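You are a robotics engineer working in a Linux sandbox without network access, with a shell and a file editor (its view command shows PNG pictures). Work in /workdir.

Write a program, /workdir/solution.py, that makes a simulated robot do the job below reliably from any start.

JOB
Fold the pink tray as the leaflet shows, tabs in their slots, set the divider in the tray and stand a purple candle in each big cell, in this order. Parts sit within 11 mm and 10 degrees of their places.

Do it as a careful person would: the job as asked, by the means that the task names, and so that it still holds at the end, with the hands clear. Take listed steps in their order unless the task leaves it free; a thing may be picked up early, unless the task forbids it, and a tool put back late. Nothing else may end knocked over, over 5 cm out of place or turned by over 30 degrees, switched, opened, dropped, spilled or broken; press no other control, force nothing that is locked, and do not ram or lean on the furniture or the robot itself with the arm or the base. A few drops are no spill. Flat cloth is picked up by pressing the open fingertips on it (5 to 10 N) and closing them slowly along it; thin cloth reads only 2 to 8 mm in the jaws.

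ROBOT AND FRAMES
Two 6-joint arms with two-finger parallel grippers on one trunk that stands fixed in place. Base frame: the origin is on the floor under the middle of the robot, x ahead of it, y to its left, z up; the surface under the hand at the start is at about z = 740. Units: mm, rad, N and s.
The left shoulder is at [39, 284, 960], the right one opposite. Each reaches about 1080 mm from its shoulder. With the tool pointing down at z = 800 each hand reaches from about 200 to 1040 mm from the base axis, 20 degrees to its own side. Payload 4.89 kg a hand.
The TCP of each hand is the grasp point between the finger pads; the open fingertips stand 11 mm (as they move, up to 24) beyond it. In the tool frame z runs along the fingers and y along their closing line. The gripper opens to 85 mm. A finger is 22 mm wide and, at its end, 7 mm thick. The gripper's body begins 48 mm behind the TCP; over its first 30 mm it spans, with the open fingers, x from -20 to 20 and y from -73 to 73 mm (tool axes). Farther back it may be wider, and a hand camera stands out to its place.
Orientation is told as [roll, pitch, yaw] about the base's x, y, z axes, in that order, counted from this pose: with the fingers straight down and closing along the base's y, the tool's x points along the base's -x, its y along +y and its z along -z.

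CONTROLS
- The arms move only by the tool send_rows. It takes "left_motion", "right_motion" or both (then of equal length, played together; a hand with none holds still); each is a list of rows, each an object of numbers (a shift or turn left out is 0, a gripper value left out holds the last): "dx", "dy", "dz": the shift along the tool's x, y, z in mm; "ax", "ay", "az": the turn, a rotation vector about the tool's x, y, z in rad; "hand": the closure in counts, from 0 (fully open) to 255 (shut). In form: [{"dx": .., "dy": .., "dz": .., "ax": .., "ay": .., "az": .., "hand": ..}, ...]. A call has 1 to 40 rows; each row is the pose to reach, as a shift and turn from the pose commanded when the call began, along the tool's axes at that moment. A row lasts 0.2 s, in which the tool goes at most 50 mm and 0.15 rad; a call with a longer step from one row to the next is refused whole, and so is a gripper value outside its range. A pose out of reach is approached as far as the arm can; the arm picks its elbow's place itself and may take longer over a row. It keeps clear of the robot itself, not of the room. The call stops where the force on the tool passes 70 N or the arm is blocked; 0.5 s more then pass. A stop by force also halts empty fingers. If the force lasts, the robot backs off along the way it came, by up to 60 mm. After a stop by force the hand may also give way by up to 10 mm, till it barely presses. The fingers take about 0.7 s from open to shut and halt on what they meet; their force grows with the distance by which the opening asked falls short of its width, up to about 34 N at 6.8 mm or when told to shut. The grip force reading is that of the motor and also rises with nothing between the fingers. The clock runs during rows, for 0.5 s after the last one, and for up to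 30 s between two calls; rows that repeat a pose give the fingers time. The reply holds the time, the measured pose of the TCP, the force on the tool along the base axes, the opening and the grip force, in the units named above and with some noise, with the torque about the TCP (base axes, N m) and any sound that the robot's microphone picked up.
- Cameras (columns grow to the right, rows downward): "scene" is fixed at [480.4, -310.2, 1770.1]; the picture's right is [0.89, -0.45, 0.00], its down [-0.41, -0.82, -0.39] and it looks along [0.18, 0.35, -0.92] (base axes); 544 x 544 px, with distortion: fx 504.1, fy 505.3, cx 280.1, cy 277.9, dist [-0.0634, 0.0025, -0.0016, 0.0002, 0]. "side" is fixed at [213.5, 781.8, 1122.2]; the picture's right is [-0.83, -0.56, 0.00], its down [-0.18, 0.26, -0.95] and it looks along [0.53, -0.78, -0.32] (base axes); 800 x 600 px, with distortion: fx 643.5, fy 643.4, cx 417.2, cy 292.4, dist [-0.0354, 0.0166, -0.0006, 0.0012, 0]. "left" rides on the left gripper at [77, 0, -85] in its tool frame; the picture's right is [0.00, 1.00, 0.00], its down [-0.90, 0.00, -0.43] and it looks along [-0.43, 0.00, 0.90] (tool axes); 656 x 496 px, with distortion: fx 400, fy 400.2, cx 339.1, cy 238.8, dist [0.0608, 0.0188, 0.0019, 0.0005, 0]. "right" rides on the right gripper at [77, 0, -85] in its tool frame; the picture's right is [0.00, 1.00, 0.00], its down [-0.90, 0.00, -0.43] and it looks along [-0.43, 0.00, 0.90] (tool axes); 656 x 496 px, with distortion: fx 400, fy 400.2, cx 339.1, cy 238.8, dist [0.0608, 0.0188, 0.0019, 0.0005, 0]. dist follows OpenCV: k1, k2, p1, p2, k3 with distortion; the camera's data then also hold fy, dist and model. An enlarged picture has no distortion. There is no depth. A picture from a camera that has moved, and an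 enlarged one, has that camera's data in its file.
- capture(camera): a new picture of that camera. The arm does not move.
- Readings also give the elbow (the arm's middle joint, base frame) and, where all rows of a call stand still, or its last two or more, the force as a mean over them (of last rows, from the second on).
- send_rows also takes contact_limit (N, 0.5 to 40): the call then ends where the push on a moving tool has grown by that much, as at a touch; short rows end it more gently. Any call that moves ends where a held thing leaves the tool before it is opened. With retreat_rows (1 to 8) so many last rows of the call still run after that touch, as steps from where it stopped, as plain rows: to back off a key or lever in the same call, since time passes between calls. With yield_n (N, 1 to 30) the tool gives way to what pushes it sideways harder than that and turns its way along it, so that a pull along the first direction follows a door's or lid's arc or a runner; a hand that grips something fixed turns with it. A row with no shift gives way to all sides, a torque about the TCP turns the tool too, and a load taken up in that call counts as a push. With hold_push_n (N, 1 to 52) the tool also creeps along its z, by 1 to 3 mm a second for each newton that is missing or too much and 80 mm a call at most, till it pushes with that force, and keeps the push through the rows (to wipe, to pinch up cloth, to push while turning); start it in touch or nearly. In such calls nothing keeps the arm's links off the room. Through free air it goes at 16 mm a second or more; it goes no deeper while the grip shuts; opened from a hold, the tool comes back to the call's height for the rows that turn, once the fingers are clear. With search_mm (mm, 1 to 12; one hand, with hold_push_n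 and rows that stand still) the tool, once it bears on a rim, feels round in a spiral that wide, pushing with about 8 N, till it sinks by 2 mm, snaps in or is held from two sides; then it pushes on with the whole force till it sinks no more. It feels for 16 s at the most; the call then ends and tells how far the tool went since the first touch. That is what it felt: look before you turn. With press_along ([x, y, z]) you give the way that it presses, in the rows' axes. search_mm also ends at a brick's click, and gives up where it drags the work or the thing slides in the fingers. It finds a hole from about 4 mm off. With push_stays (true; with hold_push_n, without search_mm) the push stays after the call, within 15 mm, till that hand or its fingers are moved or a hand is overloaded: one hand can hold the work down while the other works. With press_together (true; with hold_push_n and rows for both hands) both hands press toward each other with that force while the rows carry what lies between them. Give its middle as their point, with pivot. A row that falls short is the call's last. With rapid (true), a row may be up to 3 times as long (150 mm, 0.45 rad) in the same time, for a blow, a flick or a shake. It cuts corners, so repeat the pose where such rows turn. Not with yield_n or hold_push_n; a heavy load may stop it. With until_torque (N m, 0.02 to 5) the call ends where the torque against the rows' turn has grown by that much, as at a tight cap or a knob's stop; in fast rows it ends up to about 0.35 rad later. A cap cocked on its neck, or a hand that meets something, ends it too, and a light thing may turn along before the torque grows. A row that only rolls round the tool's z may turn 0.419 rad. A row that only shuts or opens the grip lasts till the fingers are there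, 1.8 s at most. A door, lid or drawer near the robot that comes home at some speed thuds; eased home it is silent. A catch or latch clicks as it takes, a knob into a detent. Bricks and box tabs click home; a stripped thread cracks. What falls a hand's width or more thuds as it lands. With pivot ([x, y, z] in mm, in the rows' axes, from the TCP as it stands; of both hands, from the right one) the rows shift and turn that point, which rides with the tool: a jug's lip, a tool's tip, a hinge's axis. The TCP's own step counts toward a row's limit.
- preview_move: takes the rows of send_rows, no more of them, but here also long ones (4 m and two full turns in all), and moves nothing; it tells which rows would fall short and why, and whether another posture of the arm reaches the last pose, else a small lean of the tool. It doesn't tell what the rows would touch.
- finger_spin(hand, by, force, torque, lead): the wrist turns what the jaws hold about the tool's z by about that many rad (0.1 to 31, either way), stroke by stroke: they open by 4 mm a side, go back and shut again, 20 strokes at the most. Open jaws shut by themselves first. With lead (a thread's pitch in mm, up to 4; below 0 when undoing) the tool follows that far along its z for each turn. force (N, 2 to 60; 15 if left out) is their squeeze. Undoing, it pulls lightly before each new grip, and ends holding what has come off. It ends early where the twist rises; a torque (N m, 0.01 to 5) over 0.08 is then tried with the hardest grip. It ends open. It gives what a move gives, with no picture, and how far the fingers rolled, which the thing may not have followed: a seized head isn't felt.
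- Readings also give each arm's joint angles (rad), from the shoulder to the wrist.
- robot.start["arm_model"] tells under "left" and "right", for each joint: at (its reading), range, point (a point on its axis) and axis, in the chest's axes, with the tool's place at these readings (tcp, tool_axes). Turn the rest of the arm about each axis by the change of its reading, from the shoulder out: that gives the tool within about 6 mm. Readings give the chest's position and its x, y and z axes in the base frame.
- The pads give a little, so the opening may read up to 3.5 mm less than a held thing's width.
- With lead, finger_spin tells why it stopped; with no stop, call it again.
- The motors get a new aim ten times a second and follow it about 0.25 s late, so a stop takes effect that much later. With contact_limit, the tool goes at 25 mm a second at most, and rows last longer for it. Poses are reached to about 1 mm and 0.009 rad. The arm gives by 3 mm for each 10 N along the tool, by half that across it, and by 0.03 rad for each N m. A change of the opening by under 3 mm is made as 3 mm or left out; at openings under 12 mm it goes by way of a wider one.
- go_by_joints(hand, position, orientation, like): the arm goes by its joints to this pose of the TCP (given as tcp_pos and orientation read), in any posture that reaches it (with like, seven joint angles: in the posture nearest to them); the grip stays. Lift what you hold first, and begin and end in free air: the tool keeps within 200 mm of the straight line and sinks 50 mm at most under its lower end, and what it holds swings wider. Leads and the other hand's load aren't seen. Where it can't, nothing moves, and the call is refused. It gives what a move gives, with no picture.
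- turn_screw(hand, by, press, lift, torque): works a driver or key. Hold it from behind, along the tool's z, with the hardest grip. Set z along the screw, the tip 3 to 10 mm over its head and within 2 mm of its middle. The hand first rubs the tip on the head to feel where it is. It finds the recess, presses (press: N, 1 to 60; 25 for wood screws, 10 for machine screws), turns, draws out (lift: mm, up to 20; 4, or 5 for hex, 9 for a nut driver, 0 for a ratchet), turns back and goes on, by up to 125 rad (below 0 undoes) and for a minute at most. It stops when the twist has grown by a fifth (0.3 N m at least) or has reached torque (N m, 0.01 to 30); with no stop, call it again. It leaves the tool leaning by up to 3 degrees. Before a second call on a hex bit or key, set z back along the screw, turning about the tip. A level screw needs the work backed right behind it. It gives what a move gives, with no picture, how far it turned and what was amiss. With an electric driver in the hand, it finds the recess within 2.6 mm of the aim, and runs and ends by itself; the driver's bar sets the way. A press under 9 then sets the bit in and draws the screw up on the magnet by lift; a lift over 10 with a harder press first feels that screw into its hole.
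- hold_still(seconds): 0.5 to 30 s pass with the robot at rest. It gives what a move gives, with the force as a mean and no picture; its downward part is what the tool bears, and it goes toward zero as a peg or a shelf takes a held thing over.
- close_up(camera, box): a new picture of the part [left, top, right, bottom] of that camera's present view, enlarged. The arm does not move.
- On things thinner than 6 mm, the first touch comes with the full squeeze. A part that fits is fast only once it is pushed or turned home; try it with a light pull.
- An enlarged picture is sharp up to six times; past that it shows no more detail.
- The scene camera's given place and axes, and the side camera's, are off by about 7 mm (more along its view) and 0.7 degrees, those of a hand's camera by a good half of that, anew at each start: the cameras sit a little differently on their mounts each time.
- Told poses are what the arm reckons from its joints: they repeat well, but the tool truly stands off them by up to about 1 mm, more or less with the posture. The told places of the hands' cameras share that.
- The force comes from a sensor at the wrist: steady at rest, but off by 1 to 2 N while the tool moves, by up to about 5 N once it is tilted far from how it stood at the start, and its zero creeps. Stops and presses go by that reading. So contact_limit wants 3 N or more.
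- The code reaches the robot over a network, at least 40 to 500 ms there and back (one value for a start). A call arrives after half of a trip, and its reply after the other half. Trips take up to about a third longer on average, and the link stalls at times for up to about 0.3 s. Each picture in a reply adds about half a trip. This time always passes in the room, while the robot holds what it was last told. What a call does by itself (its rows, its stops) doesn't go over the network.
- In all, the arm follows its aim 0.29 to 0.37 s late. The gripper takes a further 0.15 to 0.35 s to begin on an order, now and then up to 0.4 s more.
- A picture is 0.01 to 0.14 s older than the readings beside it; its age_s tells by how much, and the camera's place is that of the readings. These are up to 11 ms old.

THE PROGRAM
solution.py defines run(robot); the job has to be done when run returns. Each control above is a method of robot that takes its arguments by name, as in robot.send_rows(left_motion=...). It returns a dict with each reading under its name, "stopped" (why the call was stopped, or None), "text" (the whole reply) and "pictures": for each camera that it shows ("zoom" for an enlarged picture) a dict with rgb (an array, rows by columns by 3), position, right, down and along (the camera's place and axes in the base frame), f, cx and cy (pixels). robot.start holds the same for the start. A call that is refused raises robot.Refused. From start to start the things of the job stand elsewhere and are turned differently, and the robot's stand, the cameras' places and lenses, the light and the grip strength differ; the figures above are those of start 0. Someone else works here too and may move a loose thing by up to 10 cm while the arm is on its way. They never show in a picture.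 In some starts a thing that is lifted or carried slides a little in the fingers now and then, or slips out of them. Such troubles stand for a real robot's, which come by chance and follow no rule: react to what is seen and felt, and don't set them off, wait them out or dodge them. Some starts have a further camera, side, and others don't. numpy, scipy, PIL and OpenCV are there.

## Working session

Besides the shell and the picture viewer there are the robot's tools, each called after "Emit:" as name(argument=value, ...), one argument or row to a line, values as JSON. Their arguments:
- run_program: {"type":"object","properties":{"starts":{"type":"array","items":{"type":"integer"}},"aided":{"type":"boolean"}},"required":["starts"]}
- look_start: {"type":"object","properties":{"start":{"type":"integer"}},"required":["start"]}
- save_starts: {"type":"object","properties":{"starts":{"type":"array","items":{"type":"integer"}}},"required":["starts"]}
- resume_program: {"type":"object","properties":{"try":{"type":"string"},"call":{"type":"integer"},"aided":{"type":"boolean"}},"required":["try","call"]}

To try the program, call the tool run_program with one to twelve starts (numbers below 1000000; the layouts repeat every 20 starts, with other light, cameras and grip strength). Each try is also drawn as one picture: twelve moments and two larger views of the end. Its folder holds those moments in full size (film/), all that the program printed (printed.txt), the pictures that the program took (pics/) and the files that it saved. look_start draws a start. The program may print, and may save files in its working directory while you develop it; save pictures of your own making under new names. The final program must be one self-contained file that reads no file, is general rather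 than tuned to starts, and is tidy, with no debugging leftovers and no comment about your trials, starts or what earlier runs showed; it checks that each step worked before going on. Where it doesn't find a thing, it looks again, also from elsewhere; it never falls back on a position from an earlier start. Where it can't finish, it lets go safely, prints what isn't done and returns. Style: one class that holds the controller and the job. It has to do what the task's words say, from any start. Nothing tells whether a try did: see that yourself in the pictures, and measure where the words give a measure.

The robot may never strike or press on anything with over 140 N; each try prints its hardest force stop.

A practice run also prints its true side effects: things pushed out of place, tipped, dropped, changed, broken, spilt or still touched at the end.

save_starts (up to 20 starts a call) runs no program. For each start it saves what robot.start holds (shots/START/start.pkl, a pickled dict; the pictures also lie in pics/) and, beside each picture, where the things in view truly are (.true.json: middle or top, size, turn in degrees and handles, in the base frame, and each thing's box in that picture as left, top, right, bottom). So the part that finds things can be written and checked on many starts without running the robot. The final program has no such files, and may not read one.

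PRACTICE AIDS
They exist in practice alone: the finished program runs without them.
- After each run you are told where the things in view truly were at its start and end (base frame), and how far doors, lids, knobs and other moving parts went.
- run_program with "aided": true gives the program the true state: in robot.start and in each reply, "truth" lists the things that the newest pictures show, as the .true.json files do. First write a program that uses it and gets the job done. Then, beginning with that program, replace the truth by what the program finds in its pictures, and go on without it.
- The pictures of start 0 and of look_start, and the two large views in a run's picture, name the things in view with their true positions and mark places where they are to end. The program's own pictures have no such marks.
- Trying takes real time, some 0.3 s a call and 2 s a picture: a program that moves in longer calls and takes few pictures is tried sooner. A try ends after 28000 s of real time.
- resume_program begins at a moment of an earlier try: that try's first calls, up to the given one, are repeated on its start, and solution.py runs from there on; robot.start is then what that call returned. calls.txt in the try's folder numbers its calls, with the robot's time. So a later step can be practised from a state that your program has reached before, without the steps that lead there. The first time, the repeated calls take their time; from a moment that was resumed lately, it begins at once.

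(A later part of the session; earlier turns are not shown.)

Emit:
run_program(
  starts=[1000,2042,3084,4125,5167,6209,7253,8294,9338,10379,11413,12458],
)

```text
start 1000: the program ran to its end; ended at 765 s after 342 calls; force stops 0; side effects: none; picture: runs/055_start1000/film.png
truly, at the start (base frame, mm): pink tray middle [688.0, 191.0, 741.0], turned -152.0 degrees; card divider middle [616.0, -213.0, 762.0], turned 67.0 degrees; blossom candle middle [796.0, -60.0, 773.0], turned -64.0 degrees; blossom candle middle [826.0, -200.0, 766.0], turned -106.0 degrees; blossom candle middle [749.0, -224.0, 773.0], turned 178.0 degrees; pink tray right inner wall middle [546.0, 115.0, 741.0], turned to -0.0 degrees (shut 90.0, open 0.0); pink tray right wall top middle [569.0, 127.0, 741.0], turned to -0.0 degrees (shut 90.0, open 0.0); pink tray right outer wall middle [591.0, 139.0, 741.0], turned to 0.0 degrees (shut 90.0, open 0.0); pink tray right front ear middle [556.0, 209.0, 741.0], turned to -0.0 degrees (shut 90.0, open 0.0); pink tray right back ear middle [630.0, 71.0, 741.0], turned to -0.0 degrees (shut 90.0, open 0.0); pink tray front wall middle [651.0, 261.0, 741.0], turned to -0.0 degrees (shut 90.0, open 0.0); pink tray back wall middle [725.0, 121.0, 741.0], turned to -0.0 degrees (shut 90.0, open 0.0); candle board middle [697.0, -131.0, 746.0], turned -89.0 degrees; pink tray left outer wall middle [785.0, 242.0, 741.0], turned to 0.0 degrees (shut 90.0, open 0.0); pink tray left front ear middle [746.0, 310.0, 741.0], turned to -0.0 degrees (shut 90.0, open 0.0); pink tray left back ear middle [820.0, 173.0, 741.0], turned to 0.0 degrees (shut 90.0, open 0.0)
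truly, at the end (base frame, mm): pink tray middle [615.0, 130.0, 741.0], turned -177.0 degrees; card divider middle [614.0, 130.0, 751.0], turned -177.0 degrees; blossom candle middle [670.0, 132.0, 762.0], turned -87.0 degrees; blossom candle middle [563.0, 126.0, 762.0], turned 61.0 degrees; blossom candle middle [615.0, 130.0, 762.0], turned 165.0 degrees; candle board middle [697.0, -131.0, 746.0], turned -89.0 degrees; pink tray right front ear middle [530.0, 158.0, 763.0], turned to 89.5 degrees (shut 90.0, open 0.0); pink tray front wall middle [613.0, 186.0, 765.0], turned to 89.3 degrees (shut 90.0, open 0.0)
truly, parts that move: pink tray right inner wall turns from 90 (shut) to 0 (open) degrees: -0 at the start, -0.2 to 94.5 on the way, 90.8 at the end; pink tray right wall top turns from 90 (shut) to 0 (open) degrees: -0 at the start, -0.4 to 103.5 on the way, 88.5 at the end; pink tray right outer wall turns from 90 (shut) to 0 (open) degrees: 0 at the start, -0.1 to 90.6 on the way, 89.4 at the end; pink tray right front ear turns from 90 (shut) to 0 (open) degrees: -0 at the start, -4.8 to 157.1 on the way, 89.5 at the end; pink tray right back ear turns from 90 (shut) to 0 (open) degrees: -0 at the start, -2 to 153.6 on the way, 89.5 at the end; pink tray front wall turns from 90 (shut) to 0 (open) degrees: -0 at the start, -0 to 139.7 on the way, 89.3 at the end; pink tray back wall turns from 90 (shut) to 0 (open) degrees: -0 at the start, -0 to 138.2 on the way, 89.3 at the end; pink tray left outer wall turns from 90 (shut) to 0 (open) degrees: 0 at the start, -0.1 to 90.6 on the way, 89.4 at the end
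The job is done.

start 2042: the program ran to its end; ended at 676 s after 325 calls; force stops 0; side effects: none; picture: runs/055_start2042/film.png
truly, at the start (base frame, mm): pink tray middle [704.0, 226.0, 741.0], turned 158.0 degrees; card divider middle [727.0, -240.0, 762.0], turned -59.0 degrees; blossom candle middle [788.0, -54.0, 773.0], turned 16.0 degrees; blossom candle middle [809.0, -136.0, 773.0], turned -50.0 degrees; blossom candle middle [635.0, -116.0, 773.0], turned -130.0 degrees; pink tray front wall middle [734.0, 300.0, 741.0], turned to -0.0 degrees (shut 90.0, open 0.0); pink tray right front ear middle [633.0, 338.0, 741.0], turned to -0.0 degrees (shut 90.0, open 0.0); pink tray right outer wall middle [602.0, 267.0, 741.0], turned to 0.0 degrees (shut 90.0, open 0.0); pink tray right wall top middle [579.0, 276.0, 741.0], turned to -0.0 degrees (shut 90.0, open 0.0); pink tray left front ear middle [833.0, 258.0, 741.0], turned to -0.0 degrees (shut 90.0, open 0.0); pink tray right inner wall middle [555.0, 286.0, 741.0], turned to -0.0 degrees (shut 90.0, open 0.0); pink tray left outer wall middle [806.0, 185.0, 741.0], turned to 0.0 degrees (shut 90.0, open 0.0); pink tray back wall middle [674.0, 152.0, 741.0], turned to -0.0 degrees (shut 90.0, open 0.0); pink tray right back ear middle [575.0, 194.0, 741.0], turned to -0.0 degrees (shut 90.0, open 0.0); pink tray left wall top middle [830.0, 175.0, 741.0], turned to -0.0 degrees (shut 90.0, open 0.0); candle board middle [743.0, -160.0, 746.0], turned -70.0 degrees
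truly, at the end (base frame, mm): pink tray middle [607.0, 67.0, 741.0], turned -179.0 degrees; card divider middle [608.0, 68.0, 751.0], turned 1.0 degrees; blossom candle middle [608.0, 67.0, 762.0], turned -10.0 degrees; blossom candle middle [553.0, 66.0, 762.0], turned -70.0 degrees; blossom candle middle [662.0, 69.0, 762.0], turned -156.0 degrees; pink tray right back ear middle [524.0, 34.0, 763.0], turned to 89.5 degrees (shut 90.0, open 0.0); pink tray right front ear middle [522.0, 98.0, 763.0], turned to 89.5 degrees (shut 90.0, open 0.0); candle board middle [743.0, -160.0, 746.0], turned -70.0 degrees; pink tray front wall middle [605.0, 124.0, 765.0], turned to 89.3 degrees (shut 90.0, open 0.0); pink tray back wall middle [608.0, 11.0, 765.0], turned to 89.3 degrees (shut 90.0, open 0.0)
truly, parts that move: pink tray front wall turns from 90 (shut) to 0 (open) degrees: -0 at the start, -0 to 140.2 on the way, 89.3 at the end; pink tray right front ear turns from 90 (shut) to 0 (open) degrees: -0 at the start, -5.7 to 151.4 on the way, 89.5 at the end; pink tray right outer wall turns from 90 (shut) to 0 (open) degrees: 0 at the start, 0 to 90.5 on the way, 89.5 at the end; pink tray right wall top turns from 90 (shut) to 0 (open) degrees: -0 at the start, -0 to 103 on the way, 95.3 at the end; pink tray left front ear turns from 90 (shut) to 0 (open) degrees: -0 at the start, -5.7 to 154.5 on the way, 89.5 at the end; pink tray right inner wall turns from 90 (shut) to 0 (open) degrees: -0 at the start, -0 to 99.6 on the way, 85.2 at the end; pink tray left outer wall turns from 90 (shut) to 0 (open) degrees: 0 at the start, -0.1 to 90.4 on the way, 89.4 at the end; pink tray back wall turns from 90 (shut) to 0 (open) degrees: -0 at the start, -0 to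 136.9 on the way, 89.3 at the end
The job is done.

start 3084: the program ran to its end; ended at 901 s after 409 calls; force stops 0; side effects: none; picture: runs/055_start3084/film.png
truly, at the start (base frame, mm): pink tray middle [633.0, 324.0, 741.0], turned 41.0 degrees; card divider middle [579.0, -103.0, 762.0], turned -40.0 degrees; blossom candle middle [708.0, 13.0, 773.0], turned -38.0 degrees; blossom candle middle [808.0, 4.0, 759.0], turned -80.0 degrees; blossom candle middle [738.0, -148.0, 759.0], turned -175.0 degrees; pink tray front wall middle [685.0, 264.0, 741.0], turned to -0.0 degrees (shut 90.0, open 0.0); pink tray back wall middle [581.0, 384.0, 741.0], turned to -0.0 degrees (shut 90.0, open 0.0); pink tray left outer wall middle [550.0, 252.0, 741.0], turned to 0.0 degrees (shut 90.0, open 0.0); pink tray left front ear middle [603.0, 194.0, 741.0], turned to -0.0 degrees (shut 90.0, open 0.0); pink tray left wall top middle [531.0, 235.0, 741.0], turned to -0.0 degrees (shut 90.0, open 0.0); pink tray left back ear middle [501.0, 312.0, 741.0], turned to 0.0 degrees (shut 90.0, open 0.0); pink tray right outer wall middle [716.0, 396.0, 741.0], turned to 0.0 degrees (shut 90.0, open 0.0); pink tray left inner wall middle [512.0, 219.0, 741.0], turned to -0.0 degrees (shut 90.0, open 0.0); pink tray right front ear middle [765.0, 335.0, 741.0], turned to -0.0 degrees (shut 90.0, open 0.0); pink tray right back ear middle [663.0, 453.0, 741.0], turned to -0.0 degrees (shut 90.0, open 0.0); pink tray right wall top middle [735.0, 412.0, 741.0], turned to -0.0 degrees (shut 90.0, open 0.0)
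truly, at the end (base frame, mm): pink tray middle [570.0, 233.0, 741.0], turned 1.0 degrees; card divider middle [571.0, 232.0, 751.0], turned 0.0 degrees; blossom candle middle [626.0, 232.0, 762.0], turned -7.0 degrees; blossom candle middle [571.0, 232.0, 762.0], turned 168.0 degrees; blossom candle middle [518.0, 232.0, 762.0], turned 45.0 degrees; pink tray back wall middle [570.0, 289.0, 765.0], turned to 89.3 degrees (shut 90.0, open 0.0); pink tray left back ear middle [486.0, 264.0, 763.0], turned to 89.5 degrees (shut 90.0, open 0.0)
truly, parts that move: pink tray front wall turns from 90 (shut) to 0 (open) degrees: -0 at the start, -0 to 141 on the way, 89.3 at the end; pink tray back wall turns from 90 (shut) to 0 (open) degrees: -0 at the start, -0 to 139.2 on the way, 89.3 at the end; pink tray left outer wall turns from 90 (shut) to 0 (open) degrees: 0 at the start, 0 to 90.6 on the way, 89.5 at the end; pink tray left front ear turns from 90 (shut) to 0 (open) degrees: -0 at the start, -7.4 to 151.2 on the way, 89.5 at the end; pink tray left wall top turns from 90 (shut) to 0 (open) degrees: -0 at the start, -0.7 to 103.7 on the way, 95 at the end; pink tray left back ear turns from 90 (shut) to 0 (open) degrees: 0 at the start, -3.8 to 156 on the way, 89.5 at the end; pink tray right outer wall turns from 90 (shut) to 0 (open) degrees: 0 at the start, -0.1 to 90.5 on the way, 89.4 at the end; pink tray left inner wall turns from 90 (shut) to 0 (open) degrees: -0 at the start, -0.5 to 94.3 on the way, 85.4 at the end
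The job is done.

start 4125: the program ran to its end; ended at 694 s after 275 calls; force stops 0; side effects: none; picture: runs/055_start4125/film.png
truly, at the start (base frame, mm): pink tray middle [634.0, 387.0, 741.0], turned 90.0 degrees; card divider middle [614.0, -68.0, 762.0], turned -29.0 degrees; blossom candle middle [721.0, 77.0, 773.0], turned -51.0 degrees; blossom candle middle [614.0, 68.0, 773.0], turned 108.0 degrees; blossom candle middle [783.0, -146.0, 759.0], turned -173.0 degrees; pink tray back wall middle [554.0, 386.0, 741.0], turned to -0.0 degrees (shut 90.0, open 0.0); pink tray right back ear middle [556.0, 494.0, 741.0], turned to -0.0 degrees (shut 90.0, open 0.0); pink tray left back ear middle [557.0, 279.0, 741.0], turned to 0.0 degrees (shut 90.0, open 0.0); pink tray right outer wall middle [634.0, 496.0, 741.0], turned to 0.0 degrees (shut 90.0, open 0.0); pink tray left outer wall middle [635.0, 277.0, 741.0], turned to 0.0 degrees (shut 90.0, open 0.0); pink tray right wall top middle [633.0, 522.0, 741.0], turned to -0.0 degrees (shut 90.0, open 0.0); pink tray left wall top middle [635.0, 252.0, 741.0], turned to -0.0 degrees (shut 90.0, open 0.0); pink tray front wall middle [714.0, 387.0, 741.0], turned to -0.0 degrees (shut 90.0, open 0.0); pink tray right inner wall middle [633.0, 548.0, 741.0], turned to -0.0 degrees (shut 90.0, open 0.0); pink tray left inner wall middle [635.0, 226.0, 741.0], turned to -0.0 degrees (shut 90.0, open 0.0); pink tray right front ear middle [712.0, 495.0, 741.0], turned to -0.0 degrees (shut 90.0, open 0.0)
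truly, at the end (base frame, mm): pink tray middle [508.0, 278.0, 741.0], turned 167.0 degrees; card divider middle [614.0, -68.0, 762.0], turned -29.0 degrees; blossom candle middle [721.0, 77.0, 773.0], turned -51.0 degrees; blossom candle middle [614.0, 68.0, 773.0], turned 108.0 degrees; blossom candle middle [783.0, -146.0, 759.0], turned -173.0 degrees; pink tray right front ear middle [432.0, 332.0, 766.0], turned to 84.1 degrees (shut 90.0, open 0.0); pink tray front wall middle [521.0, 336.0, 764.0], turned to 83.0 degrees (shut 90.0, open 0.0); pink tray right inner wall middle [352.0, 315.0, 741.0], turned to -0.0 degrees (shut 90.0, open 0.0)
truly, parts that move: pink tray back wall turns from 90 (shut) to 0 (open) degrees: -0 at the start, -0 to 139.1 on the way, 83.1 at the end; pink tray right back ear turns from 90 (shut) to 0 (open) degrees: -0 at the start, -3.5 to 151.9 on the way, 82.8 at the end; pink tray left back ear turns from 90 (shut) to 0 (open) degrees: 0 at the start, -3.5 to 153.7 on the way, 83.1 at the end; pink tray right outer wall turns from 90 (shut) to 0 (open) degrees: 0 at the start, 0 to 0.2 on the way, -0 at the end; pink tray left outer wall turns from 90 (shut) to 0 (open) degrees: 0 at the start, -0.1 to 90.5 on the way, 51.4 at the end; pink tray right wall top turns from 90 (shut) to 0 (open) degrees: -0 at the start, -0 to -0 on the way, -0 at the end; pink tray left wall top turns from 90 (shut) to 0 (open) degrees: -0 at the start, -0 to 18.1 on the way, 5.6 at the end; pink tray front wall turns from 90 (shut) to 0 (open) degrees: -0 at the start, -0 to 139 on the way, 83 at the end
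close end: a pose was out of reach
close end: a pose was out of reach
close end: a pose was out of reach
close end: a pose was out of reach
close end: a pose was out of reach
make tray: "close end" failed five times
Not done: folding the tray, setting the divider in it, standing the candles in it.

start 5167: the program ran to its end; ended at 775 s after 377 calls; force stops 0; side effects: none; picture: runs/055_start5167/film.png
truly, at the start (base frame, mm): pink tray middle [624.0, 220.0, 741.0], turned -70.0 degrees; card divider middle [616.0, -60.0, 762.0], turned 161.0 degrees; blossom candle middle [774.0, -41.0, 773.0], turned 123.0 degrees; blossom candle middle [769.0, -152.0, 773.0], turned 57.0 degrees; blossom candle middle [755.0, -224.0, 766.0], turned -179.0 degrees; pink tray left back ear middle [661.0, 348.0, 741.0], turned to 0.0 degrees (shut 90.0, open 0.0); pink tray back wall middle [699.0, 247.0, 741.0], turned to -0.0 degrees (shut 90.0, open 0.0); pink tray left outer wall middle [587.0, 323.0, 741.0], turned to 0.0 degrees (shut 90.0, open 0.0); pink tray left wall top middle [578.0, 347.0, 741.0], turned to -0.0 degrees (shut 90.0, open 0.0); pink tray left inner wall middle [569.0, 371.0, 741.0], turned to -0.0 degrees (shut 90.0, open 0.0); pink tray left front ear middle [514.0, 295.0, 741.0], turned to -0.0 degrees (shut 90.0, open 0.0); tray leaflet middle [984.0, 312.0, 873.0], turned -90.0 degrees; pink tray right back ear middle [734.0, 145.0, 741.0], turned to -0.0 degrees (shut 90.0, open 0.0); pink tray front wall middle [549.0, 193.0, 741.0], turned to -0.0 degrees (shut 90.0, open 0.0); pink tray right outer wall middle [661.0, 117.0, 741.0], turned to 0.0 degrees (shut 90.0, open 0.0); pink tray right wall top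 middle [670.0, 93.0, 741.0], turned to -0.0 degrees (shut 90.0, open 0.0)
truly, at the end (base frame, mm): pink tray middle [571.0, 161.0, 741.0], turned -2.0 degrees; card divider middle [572.0, 160.0, 751.0], turned 178.0 degrees; blossom candle middle [626.0, 158.0, 762.0], turned 93.0 degrees; blossom candle middle [572.0, 160.0, 762.0], turned 34.0 degrees; blossom candle middle [518.0, 163.0, 762.0], turned 178.0 degrees; candle board middle [672.0, -99.0, 746.0], turned -95.0 degrees; pink tray left back ear middle [488.0, 196.0, 763.0], turned to 89.5 degrees (shut 90.0, open 0.0); pink tray back wall middle [573.0, 217.0, 765.0], turned to 89.4 degrees (shut 90.0, open 0.0); pink tray left wall top middle [487.0, 164.0, 788.0], turned to 95.8 degrees (shut 90.0, open 0.0)
truly, parts that move: pink tray left back ear turns from 90 (shut) to 0 (open) degrees: 0 at the start, -8.4 to 153.9 on the way, 89.5 at the end; pink tray back wall turns from 90 (shut) to 0 (open) degrees: -0 at the start, -0 to 141.5 on the way, 89.4 at the end; pink tray left outer wall turns from 90 (shut) to 0 (open) degrees: 0 at the start, 0 to 90.5 on the way, 89.4 at the end; pink tray left wall top turns from 90 (shut) to 0 (open) degrees: -0 at the start, -0 to 97.3 on the way, 95.8 at the end; pink tray left inner wall turns from 90 (shut) to 0 (open) degrees: -0 at the start, -0 to 131.1 on the way, 83.3 at the end; pink tray left front ear turns from 90 (shut) to 0 (open) degrees: -0 at the start, -3 to 152 on the way, 89.5 at the end; pink tray right back ear turns from 90 (shut) to 0 (open) degrees: -0 at the start, -8.4 to 154.2 on the way, 89.5 at the end; pink tray front wall turns from 90 (shut) to 0 (open) degrees: -0 at the start, -0 to 138.8 on the way, 89.3 at the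 end
move candle: it has been moved
The job is done.

start 6209: the program ran to its end; ended at 673 s after 331 calls; force stops 0; side effects: none; picture: runs/055_start6209/film.png
truly, at the start (base frame, mm): pink tray middle [651.0, 325.0, 741.0], turned -110.0 degrees; card divider middle [585.0, -87.0, 762.0], turned 40.0 degrees; blossom candle middle [563.0, 45.0, 773.0], turned -51.0 degrees; blossom candle middle [772.0, 73.0, 766.0], turned -66.0 degrees; blossom candle middle [726.0, -13.0, 773.0], turned 100.0 degrees; pink tray front wall middle [576.0, 352.0, 741.0], turned to -0.0 degrees (shut 90.0, open 0.0); pink tray left front ear middle [614.0, 453.0, 741.0], turned to -0.0 degrees (shut 90.0, open 0.0); pink tray right front ear middle [541.0, 250.0, 741.0], turned to -0.0 degrees (shut 90.0, open 0.0); pink tray left outer wall middle [688.0, 428.0, 741.0], turned to 0.0 degrees (shut 90.0, open 0.0); pink tray right outer wall middle [614.0, 222.0, 741.0], turned to 0.0 degrees (shut 90.0, open 0.0); pink tray back wall middle [726.0, 298.0, 741.0], turned to -0.0 degrees (shut 90.0, open 0.0); pink tray left wall top middle [697.0, 452.0, 741.0], turned to -0.0 degrees (shut 90.0, open 0.0); pink tray right wall top middle [605.0, 198.0, 741.0], turned to -0.0 degrees (shut 90.0, open 0.0); pink tray left inner wall middle [705.0, 476.0, 741.0], turned to -0.0 degrees (shut 90.0, open 0.0); pink tray right inner wall middle [597.0, 174.0, 741.0], turned to -0.0 degrees (shut 90.0, open 0.0); pink tray left back ear middle [761.0, 400.0, 741.0], turned to 0.0 degrees (shut 90.0, open 0.0)
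truly, at the end (base frame, mm): pink tray middle [555.0, 224.0, 741.0], turned -179.0 degrees; card divider middle [553.0, 222.0, 751.0], turned 1.0 degrees; blossom candle middle [608.0, 224.0, 762.0], turned -13.0 degrees; blossom candle middle [554.0, 223.0, 762.0], turned -71.0 degrees; blossom candle middle [500.0, 221.0, 762.0], turned 69.0 degrees; pink tray front wall middle [553.0, 280.0, 765.0], turned to 89.3 degrees (shut 90.0, open 0.0); pink tray right front ear middle [470.0, 254.0, 763.0], turned to 89.5 degrees (shut 90.0, open 0.0); pink tray right wall top middle [471.0, 222.0, 788.0], turned to 88.7 degrees (shut 90.0, open 0.0)
truly, parts that move: pink tray front wall turns from 90 (shut) to 0 (open) degrees: -0 at the start, -0 to 140 on the way, 89.3 at the end; pink tray left front ear turns from 90 (shut) to 0 (open) degrees: -0 at the start, -5.4 to 153.1 on the way, 89.5 at the end; pink tray right front ear turns from 90 (shut) to 0 (open) degrees: -0 at the start, -5.4 to 152.1 on the way, 89.5 at the end; pink tray left outer wall turns from 90 (shut) to 0 (open) degrees: 0 at the start, -0.1 to 90.6 on the way, 89.4 at the end; pink tray right outer wall turns from 90 (shut) to 0 (open) degrees: 0 at the start, -0.1 to 90.6 on the way, 89.4 at the end; pink tray back wall turns from 90 (shut) to 0 (open) degrees: -0 at the start, -0 to 139.2 on the way, 89.3 at the end; pink tray left wall top turns from 90 (shut) to 0 (open) degrees: -0 at the start, -0 to 97.6 on the way, 96.5 at the end; pink tray right wall top turns from 90 (shut) to 0 (open) degrees: -0 at the start, -0.6 to 90.2 on the way, 88.7 at the end
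The job is done.

start 7253: the program ran to its end; ended at 757 s after 366 calls; force stops 0; side effects: none; picture: runs/055_start7253/film.png
truly, at the start (base frame, mm): pink tray middle [698.0, 264.0, 741.0], turned -85.0 degrees; card divider middle [577.0, -66.0, 762.0], turned 43.0 degrees; blossom candle middle [751.0, -76.0, 773.0], turned 26.0 degrees; blossom candle middle [690.0, -183.0, 773.0], turned -40.0 degrees; blossom candle middle [807.0, -199.0, 759.0], turned -103.0 degrees; pink tray front wall middle [619.0, 256.0, 741.0], turned to -0.0 degrees (shut 90.0, open 0.0); pink tray left front ear middle [610.0, 364.0, 741.0], turned to -0.0 degrees (shut 90.0, open 0.0); pink tray left outer wall middle [688.0, 373.0, 741.0], turned to 0.0 degrees (shut 90.0, open 0.0); pink tray left wall top middle [685.0, 399.0, 741.0], turned to -0.0 degrees (shut 90.0, open 0.0); pink tray left inner wall middle [683.0, 424.0, 741.0], turned to -0.0 degrees (shut 90.0, open 0.0); pink tray right front ear middle [631.0, 149.0, 741.0], turned to -0.0 degrees (shut 90.0, open 0.0); pink tray back wall middle [777.0, 271.0, 741.0], turned to -0.0 degrees (shut 90.0, open 0.0); pink tray left back ear middle [766.0, 378.0, 741.0], turned to 0.0 degrees (shut 90.0, open 0.0); pink tray right outer wall middle [708.0, 155.0, 741.0], turned to 0.0 degrees (shut 90.0, open 0.0); pink tray right wall top middle [711.0, 129.0, 741.0], turned to -0.0 degrees (shut 90.0, open 0.0); pink tray right back ear middle [786.0, 164.0, 741.0], turned to -0.0 degrees (shut 90.0, open 0.0)
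truly, at the end (base frame, mm): pink tray middle [581.0, 166.0, 741.0], turned -1.0 degrees; card divider middle [582.0, 165.0, 751.0], turned -1.0 degrees; blossom candle middle [636.0, 164.0, 762.0], turned -1.0 degrees; blossom candle middle [582.0, 165.0, 762.0], turned -61.0 degrees; blossom candle middle [528.0, 167.0, 762.0], turned 69.0 degrees; candle board middle [684.0, -103.0, 746.0], turned -103.0 degrees; pink tray left back ear middle [498.0, 200.0, 763.0], turned to 89.5 degrees (shut 90.0, open 0.0); pink tray back wall middle [582.0, 222.0, 765.0], turned to 89.3 degrees (shut 90.0, open 0.0); pink tray left wall top middle [497.0, 167.0, 788.0], turned to 89.2 degrees (shut 90.0, open 0.0)
truly, parts that move: pink tray front wall turns from 90 (shut) to 0 (open) degrees: -0 at the start, -0 to 138.9 on the way, 89.3 at the end; pink tray left front ear turns from 90 (shut) to 0 (open) degrees: -0 at the start, -3.3 to 151.6 on the way, 89.5 at the end; pink tray left outer wall turns from 90 (shut) to 0 (open) degrees: 0 at the start, 0 to 90.7 on the way, 89.4 at the end; pink tray left wall top turns from 90 (shut) to 0 (open) degrees: -0 at the start, -0 to 103.5 on the way, 89.2 at the end; pink tray left inner wall turns from 90 (shut) to 0 (open) degrees: -0 at the start, -0 to 94.2 on the way, 90.2 at the end; pink tray right front ear turns from 90 (shut) to 0 (open) degrees: -0 at the start, -3.3 to 155.7 on the way, 89.5 at the end; pink tray back wall turns from 90 (shut) to 0 (open) degrees: -0 at the start, -0 to 140 on the way, 89.3 at the end; pink tray left back ear turns from 90 (shut) to 0 (open) degrees: 0 at the start, -5.3 to 153.3 on the way, 89.5 at the end
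The job is done.

start 8294: the program ran to its end; ended at 821 s after 378 calls; force stops 0; side effects: none; picture: runs/055_start8294/film.png
truly, at the start (base frame, mm): pink tray middle [702.0, 345.0, 741.0], turned -54.0 degrees; card divider middle [608.0, -24.0, 762.0], turned -76.0 degrees; blossom candle middle [777.0, 89.0, 773.0], turned 27.0 degrees; blossom candle middle [733.0, -7.0, 773.0], turned 120.0 degrees; blossom candle middle [827.0, -121.0, 766.0], turned 22.0 degrees; candle board middle [714.0, -18.0, 746.0], turned -82.0 degrees; pink tray left front ear middle [575.0, 385.0, 741.0], turned to -0.0 degrees (shut 90.0, open 0.0); pink tray front wall middle [638.0, 298.0, 741.0], turned to -0.0 degrees (shut 90.0, open 0.0); pink tray left outer wall middle [637.0, 433.0, 741.0], turned to 0.0 degrees (shut 90.0, open 0.0); pink tray left wall top middle [622.0, 454.0, 741.0], turned to -0.0 degrees (shut 90.0, open 0.0); pink tray left inner wall middle [607.0, 474.0, 741.0], turned to -0.0 degrees (shut 90.0, open 0.0); pink tray left back ear middle [701.0, 478.0, 741.0], turned to 0.0 degrees (shut 90.0, open 0.0); pink tray right front ear middle [703.0, 212.0, 741.0], turned to -0.0 degrees (shut 90.0, open 0.0); pink tray back wall middle [766.0, 392.0, 741.0], turned to -0.0 degrees (shut 90.0, open 0.0); pink tray right outer wall middle [767.0, 257.0, 741.0], turned to 0.0 degrees (shut 90.0, open 0.0); pink tray right wall top middle [782.0, 236.0, 741.0], turned to -0.0 degrees (shut 90.0, open 0.0)
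truly, at the end (base frame, mm): pink tray middle [605.0, 234.0, 741.0], turned -1.0 degrees; card divider middle [605.0, 234.0, 751.0], turned 179.0 degrees; blossom candle middle [659.0, 232.0, 762.0], turned 52.0 degrees; blossom candle middle [604.0, 233.0, 762.0], turned 152.0 degrees; blossom candle middle [552.0, 234.0, 762.0], turned 2.0 degrees; pink tray left back ear middle [522.0, 267.0, 763.0], turned to 89.5 degrees (shut 90.0, open 0.0); pink tray back wall middle [606.0, 290.0, 765.0], turned to 89.3 degrees (shut 90.0, open 0.0)
truly, parts that move: pink tray left front ear turns from 90 (shut) to 0 (open) degrees: -0 at the start, -2.2 to 151.7 on the way, 89.5 at the end; pink tray front wall turns from 90 (shut) to 0 (open) degrees: -0 at the start, -0 to 138.3 on the way, 89.3 at the end; pink tray left outer wall turns from 90 (shut) to 0 (open) degrees: 0 at the start, 0 to 90.7 on the way, 89.5 at the end; pink tray left wall top turns from 90 (shut) to 0 (open) degrees: -0 at the start, -0 to 102.7 on the way, 94.7 at the end; pink tray left inner wall turns from 90 (shut) to 0 (open) degrees: -0 at the start, -0 to 95.3 on the way, 85.5 at the end; pink tray left back ear turns from 90 (shut) to 0 (open) degrees: 0 at the start, -5.7 to 156.9 on the way, 89.5 at the end; pink tray right front ear turns from 90 (shut) to 0 (open) degrees: -0 at the start, -2.2 to 154.4 on the way, 89.5 at the end; pink tray back wall turns from 90 (shut) to 0 (open) degrees: -0 at the start, -0 to 140.2 on the way, 89.3 at the end
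move candle: it has been moved
The job is done.

start 9338: the program ran to its end; ended at 786 s after 374 calls; force stops 0; side effects: none; picture: runs/055_start9338/film.png
truly, at the start (base frame, mm): pink tray middle [614.0, 328.0, 741.0], turned -41.0 degrees; card divider middle [563.0, -42.0, 762.0], turned -146.0 degrees; blossom candle middle [780.0, 43.0, 766.0], turned 90.0 degrees; blossom candle middle [728.0, -94.0, 773.0], turned 74.0 degrees; blossom candle middle [713.0, -153.0, 773.0], turned 91.0 degrees; candle board middle [640.0, -46.0, 746.0], turned -100.0 degrees; pink tray right outer wall middle [697.0, 256.0, 741.0], turned to 0.0 degrees (shut 90.0, open 0.0); pink tray front wall middle [562.0, 268.0, 741.0], turned to -0.0 degrees (shut 90.0, open 0.0); pink tray right front ear middle [644.0, 198.0, 741.0], turned to -0.0 degrees (shut 90.0, open 0.0); pink tray right wall top middle [716.0, 239.0, 741.0], turned to -0.0 degrees (shut 90.0, open 0.0); pink tray right inner wall middle [735.0, 223.0, 741.0], turned to -0.0 degrees (shut 90.0, open 0.0); pink tray back wall middle [666.0, 388.0, 741.0], turned to -0.0 degrees (shut 90.0, open 0.0); pink tray right back ear middle [746.0, 316.0, 741.0], turned to -0.0 degrees (shut 90.0, open 0.0); pink tray left outer wall middle [531.0, 400.0, 741.0], turned to 0.0 degrees (shut 90.0, open 0.0); pink tray left front ear middle [482.0, 339.0, 741.0], turned to -0.0 degrees (shut 90.0, open 0.0); pink tray left wall top middle [512.0, 416.0, 741.0], turned to -0.0 degrees (shut 90.0, open 0.0)
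truly, at the end (base frame, mm): pink tray middle [579.0, 235.0, 741.0], turned -2.0 degrees; card divider middle [579.0, 235.0, 751.0], turned 177.0 degrees; blossom candle middle [634.0, 232.0, 762.0], turned 112.0 degrees; blossom candle middle [580.0, 235.0, 762.0], turned 46.0 degrees; blossom candle middle [526.0, 238.0, 762.0], turned 66.0 degrees; candle board middle [640.0, -46.0, 746.0], turned -100.0 degrees; pink tray left back ear middle [497.0, 271.0, 763.0], turned to 89.5 degrees (shut 90.0, open 0.0); pink tray back wall middle [581.0, 292.0, 765.0], turned to 89.3 degrees (shut 90.0, open 0.0); pink tray left wall top middle [495.0, 239.0, 788.0], turned to 95.1 degrees (shut 90.0, open 0.0)
truly, parts that move: pink tray right outer wall turns from 90 (shut) to 0 (open) degrees: 0 at the start, -0.1 to 90.5 on the way, 89.4 at the end; pink tray front wall turns from 90 (shut) to 0 (open) degrees: -0 at the start, -0 to 139.2 on the way, 89.3 at the end; pink tray right front ear turns from 90 (shut) to 0 (open) degrees: -0 at the start, -3.8 to 152.9 on the way, 89.5 at the end; pink tray right wall top turns from 90 (shut) to 0 (open) degrees: -0 at the start, -0 to 92 on the way, 91.9 at the end; pink tray right inner wall turns from 90 (shut) to 0 (open) degrees: -0 at the start, -0 to 125.8 on the way, 87.3 at the end; pink tray back wall turns from 90 (shut) to 0 (open) degrees: -0 at the start, -0 to 137.9 on the way, 89.3 at the end; pink tray right back ear turns from 90 (shut) to 0 (open) degrees: -0 at the start, -1.6 to 153.3 on the way, 89.5 at the end; pink tray left outer wall turns from 90 (shut) to 0 (open) degrees: 0 at the start, 0 to 90.5 on the way, 89.5 at the end
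The job is done.

start 10379: the program ran to its end; ended at 756 s after 361 calls; force stops 1, the hardest at 70 N; side effects: none; picture: runs/055_start10379/film.png
truly, at the start (base frame, mm): pink tray middle [626.0, 205.0, 741.0], turned 107.0 degrees; card divider middle [562.0, -24.0, 759.0], turned 104.0 degrees; blossom candle middle [783.0, 14.0, 759.0], turned 170.0 degrees; blossom candle middle [736.0, -128.0, 773.0], turned -69.0 degrees; blossom candle middle [775.0, -198.0, 773.0], turned -71.0 degrees; pink tray right back ear middle [520.0, 285.0, 741.0], turned to -0.0 degrees (shut 90.0, open 0.0); pink tray right outer wall middle [594.0, 310.0, 741.0], turned to 0.0 degrees (shut 90.0, open 0.0); pink tray right wall top middle [587.0, 334.0, 741.0], turned to -0.0 degrees (shut 90.0, open 0.0); pink tray right inner wall middle [579.0, 359.0, 741.0], turned to -0.0 degrees (shut 90.0, open 0.0); pink tray back wall middle [550.0, 182.0, 741.0], turned to -0.0 degrees (shut 90.0, open 0.0); pink tray right front ear middle [669.0, 331.0, 741.0], turned to -0.0 degrees (shut 90.0, open 0.0); pink tray front wall middle [702.0, 228.0, 741.0], turned to -0.0 degrees (shut 90.0, open 0.0); pink tray left back ear middle [583.0, 79.0, 741.0], turned to 0.0 degrees (shut 90.0, open 0.0); pink tray left outer wall middle [658.0, 100.0, 741.0], turned to 0.0 degrees (shut 90.0, open 0.0); candle board middle [666.0, -129.0, 746.0], turned -89.0 degrees; pink tray left wall top middle [666.0, 75.0, 741.0], turned to -0.0 degrees (shut 90.0, open 0.0)
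truly, at the end (base frame, mm): pink tray middle [572.0, 203.0, 741.0], turned -168.0 degrees; card divider middle [572.0, 202.0, 751.0], turned 12.0 degrees; blossom candle middle [626.0, 213.0, 762.0], turned 67.0 degrees; blossom candle middle [572.0, 203.0, 762.0], turned -80.0 degrees; blossom candle middle [520.0, 190.0, 762.0], turned -76.0 degrees; candle board middle [666.0, -129.0, 746.0], turned -89.0 degrees; pink tray front wall middle [561.0, 259.0, 765.0], turned to 89.3 degrees (shut 90.0, open 0.0); pink tray right front ear middle [484.0, 218.0, 763.0], turned to 89.5 degrees (shut 90.0, open 0.0)
truly, parts that move: pink tray right back ear turns from 90 (shut) to 0 (open) degrees: -0 at the start, -6.7 to 151.7 on the way, 89.5 at the end; pink tray right outer wall turns from 90 (shut) to 0 (open) degrees: 0 at the start, -0.2 to 90.7 on the way, 89.5 at the end; pink tray right wall top turns from 90 (shut) to 0 (open) degrees: -0 at the start, -0.1 to 103.6 on the way, 94.8 at the end; pink tray right inner wall turns from 90 (shut) to 0 (open) degrees: -0 at the start, -0.2 to 94.8 on the way, 85.5 at the end; pink tray back wall turns from 90 (shut) to 0 (open) degrees: -0 at the start, -0 to 140.7 on the way, 89.3 at the end; pink tray right front ear turns from 90 (shut) to 0 (open) degrees: -0 at the start, -5 to 152.8 on the way, 89.5 at the end; pink tray front wall turns from 90 (shut) to 0 (open) degrees: -0 at the start, -0 to 139.8 on the way, 89.3 at the end; pink tray left back ear turns from 90 (shut) to 0 (open) degrees: 0 at the start, -6.7 to 155.3 on the way, 89.5 at the end
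fold ears: stopped in row 7 (left hand): the force on the tool passed its limit at 70 N (the readings are from after the stop); the commanded pose is now the measured one
The job is done.

start 11413: the program ran to its end; ended at 751 s after 358 calls; force stops 0; side effects: none; picture: runs/055_start11413/film.png
truly, at the start (base frame, mm): pink tray middle [698.0, 264.0, 741.0], turned -85.0 degrees; card divider middle [577.0, -66.0, 762.0], turned 43.0 degrees; blossom candle middle [751.0, -76.0, 773.0], turned 26.0 degrees; blossom candle middle [690.0, -183.0, 773.0], turned -40.0 degrees; blossom candle middle [807.0, -199.0, 759.0], turned -103.0 degrees; candle board middle [684.0, -103.0, 746.0], turned -103.0 degrees; pink tray right front ear middle [631.0, 149.0, 741.0], turned to -0.0 degrees (shut 90.0, open 0.0); pink tray front wall middle [619.0, 256.0, 741.0], turned to -0.0 degrees (shut 90.0, open 0.0); pink tray right outer wall middle [708.0, 155.0, 741.0], turned to 0.0 degrees (shut 90.0, open 0.0); pink tray right wall top middle [711.0, 129.0, 741.0], turned to -0.0 degrees (shut 90.0, open 0.0); pink tray right inner wall middle [713.0, 104.0, 741.0], turned to -0.0 degrees (shut 90.0, open 0.0); pink tray left front ear middle [610.0, 364.0, 741.0], turned to -0.0 degrees (shut 90.0, open 0.0); pink tray left outer wall middle [688.0, 373.0, 741.0], turned to 0.0 degrees (shut 90.0, open 0.0); pink tray right back ear middle [786.0, 164.0, 741.0], turned to -0.0 degrees (shut 90.0, open 0.0); pink tray back wall middle [777.0, 271.0, 741.0], turned to -0.0 degrees (shut 90.0, open 0.0); pink tray left wall top middle [685.0, 399.0, 741.0], turned to -0.0 degrees (shut 90.0, open 0.0)
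truly, at the end (base frame, mm): pink tray middle [578.0, 162.0, 741.0], turned -1.0 degrees; card divider middle [579.0, 161.0, 751.0], turned -1.0 degrees; blossom candle middle [634.0, 160.0, 762.0], turned -1.0 degrees; blossom candle middle [580.0, 161.0, 762.0], turned -61.0 degrees; blossom candle middle [524.0, 161.0, 762.0], turned 70.0 degrees; candle board middle [684.0, -103.0, 746.0], turned -103.0 degrees; pink tray left back ear middle [495.0, 195.0, 763.0], turned to 89.5 degrees (shut 90.0, open 0.0); pink tray back wall middle [579.0, 218.0, 765.0], turned to 89.3 degrees (shut 90.0, open 0.0); pink tray left wall top middle [494.0, 163.0, 788.0], turned to 95.3 degrees (shut 90.0, open 0.0)
truly, parts that move: pink tray right front ear turns from 90 (shut) to 0 (open) degrees: -0 at the start, -2 to 156 on the way, 89.5 at the end; pink tray front wall turns from 90 (shut) to 0 (open) degrees: -0 at the start, -0 to 138.2 on the way, 89.3 at the end; pink tray right outer wall turns from 90 (shut) to 0 (open) degrees: 0 at the start, -0.1 to 90.6 on the way, 89.4 at the end; pink tray right wall top turns from 90 (shut) to 0 (open) degrees: -0 at the start, -0 to 93.5 on the way, 92.2 at the end; pink tray right inner wall turns from 90 (shut) to 0 (open) degrees: -0 at the start, -0 to 129.3 on the way, 86.9 at the end; pink tray left front ear turns from 90 (shut) to 0 (open) degrees: -0 at the start, -2 to 152.9 on the way, 89.5 at the end; pink tray left outer wall turns from 90 (shut) to 0 (open) degrees: 0 at the start, 0 to 90.6 on the way, 89.4 at the end; pink tray right back ear turns from 90 (shut) to 0 (open) degrees: -0 at the start, -5.2 to 152.4 on the way, 89.5 at the end
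The job is done.

start 12458: the program ran to its end; ended at 680 s after 327 calls; force stops 0; side effects: none; picture: runs/055_start12458/film.png
truly, at the start (base frame, mm): pink tray middle [614.0, 328.0, 741.0], turned -41.0 degrees; card divider middle [563.0, -42.0, 762.0], turned -146.0 degrees; blossom candle middle [780.0, 43.0, 766.0], turned 90.0 degrees; blossom candle middle [728.0, -94.0, 773.0], turned 74.0 degrees; blossom candle middle [713.0, -153.0, 773.0], turned 91.0 degrees; candle board middle [640.0, -46.0, 746.0], turned -100.0 degrees; pink tray right outer wall middle [697.0, 256.0, 741.0], turned to 0.0 degrees (shut 90.0, open 0.0); pink tray front wall middle [562.0, 268.0, 741.0], turned to -0.0 degrees (shut 90.0, open 0.0); pink tray right front ear middle [644.0, 198.0, 741.0], turned to -0.0 degrees (shut 90.0, open 0.0); pink tray right wall top middle [716.0, 239.0, 741.0], turned to -0.0 degrees (shut 90.0, open 0.0); pink tray back wall middle [666.0, 388.0, 741.0], turned to -0.0 degrees (shut 90.0, open 0.0); pink tray right back ear middle [746.0, 316.0, 741.0], turned to -0.0 degrees (shut 90.0, open 0.0); pink tray right inner wall middle [735.0, 223.0, 741.0], turned to -0.0 degrees (shut 90.0, open 0.0); pink tray left outer wall middle [531.0, 400.0, 741.0], turned to 0.0 degrees (shut 90.0, open 0.0); pink tray left front ear middle [482.0, 339.0, 741.0], turned to -0.0 degrees (shut 90.0, open 0.0); pink tray left back ear middle [584.0, 457.0, 741.0], turned to 0.0 degrees (shut 90.0, open 0.0)
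truly, at the end (base frame, mm): pink tray middle [575.0, 225.0, 741.0], turned 3.0 degrees; card divider middle [576.0, 225.0, 751.0], turned -177.0 degrees; blossom candle middle [630.0, 227.0, 762.0], turned 118.0 degrees; blossom candle middle [576.0, 225.0, 762.0], turned 52.0 degrees; blossom candle middle [522.0, 222.0, 762.0], turned 72.0 degrees; candle board middle [640.0, -46.0, 746.0], turned -100.0 degrees; pink tray back wall middle [572.0, 282.0, 765.0], turned to 89.3 degrees (shut 90.0, open 0.0); pink tray left back ear middle [489.0, 253.0, 763.0], turned to 89.5 degrees (shut 90.0, open 0.0)
truly, parts that move: pink tray right outer wall turns from 90 (shut) to 0 (open) degrees: 0 at the start, -0.1 to 90.4 on the way, 89.4 at the end; pink tray front wall turns from 90 (shut) to 0 (open) degrees: -0 at the start, -0 to 140.2 on the way, 89.3 at the end; pink tray right front ear turns from 90 (shut) to 0 (open) degrees: -0 at the start, -5.8 to 154.7 on the way, 89.5 at the end; pink tray right wall top turns from 90 (shut) to 0 (open) degrees: -0 at the start, -0 to 98.1 on the way, 95.7 at the end; pink tray back wall turns from 90 (shut) to 0 (open) degrees: -0 at the start, -0 to 139.8 on the way, 89.3 at the end; pink tray right back ear turns from 90 (shut) to 0 (open) degrees: -0 at the start, -5 to 153.5 on the way, 89.5 at the end; pink tray right inner wall turns from 90 (shut) to 0 (open) degrees: -0 at the start, -0 to 128.1 on the way, 83.4 at the end; pink tray left outer wall turns from 90 (shut) to 0 (open) degrees: 0 at the start, -0.2 to 90.5 on the way, 89.4 at the end
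The job is done.
```

```bash
cd /workdir; ls runs | tail -15; ls runs/055_start4125; cat runs/055_start4125/printed.txt; wc -l src/*.py solution.py; diff solution.py dev/final_v1.py && echo same
```

```text
054_start3
054_start6
054_start8
055_start1000
055_start10379
055_start11413
055_start12458
055_start2042
055_start3084
055_start4125
055_start5167
055_start6209
055_start7253
055_start8294
055_start9338
calls.txt
film
film.png
pics
printed.txt
solution.py
close end: a pose was out of reach
close end: a pose was out of reach
close end: a pose was out of reach
close end: a pose was out of reach
close end: a pose was out of reach
make tray: "close end" failed five times
Not done: folding the tray, setting the divider in it, standing the candles in it.
    98 src/00_head.py
    83 src/10_geom.py
   158 src/15_move.py
   284 src/20_see.py
   150 src/30_prepare.py
   190 src/40_fold.py
   287 src/50_pack.py
    58 src/90_run.py
  1308 solution.py
  2616 total
same
```

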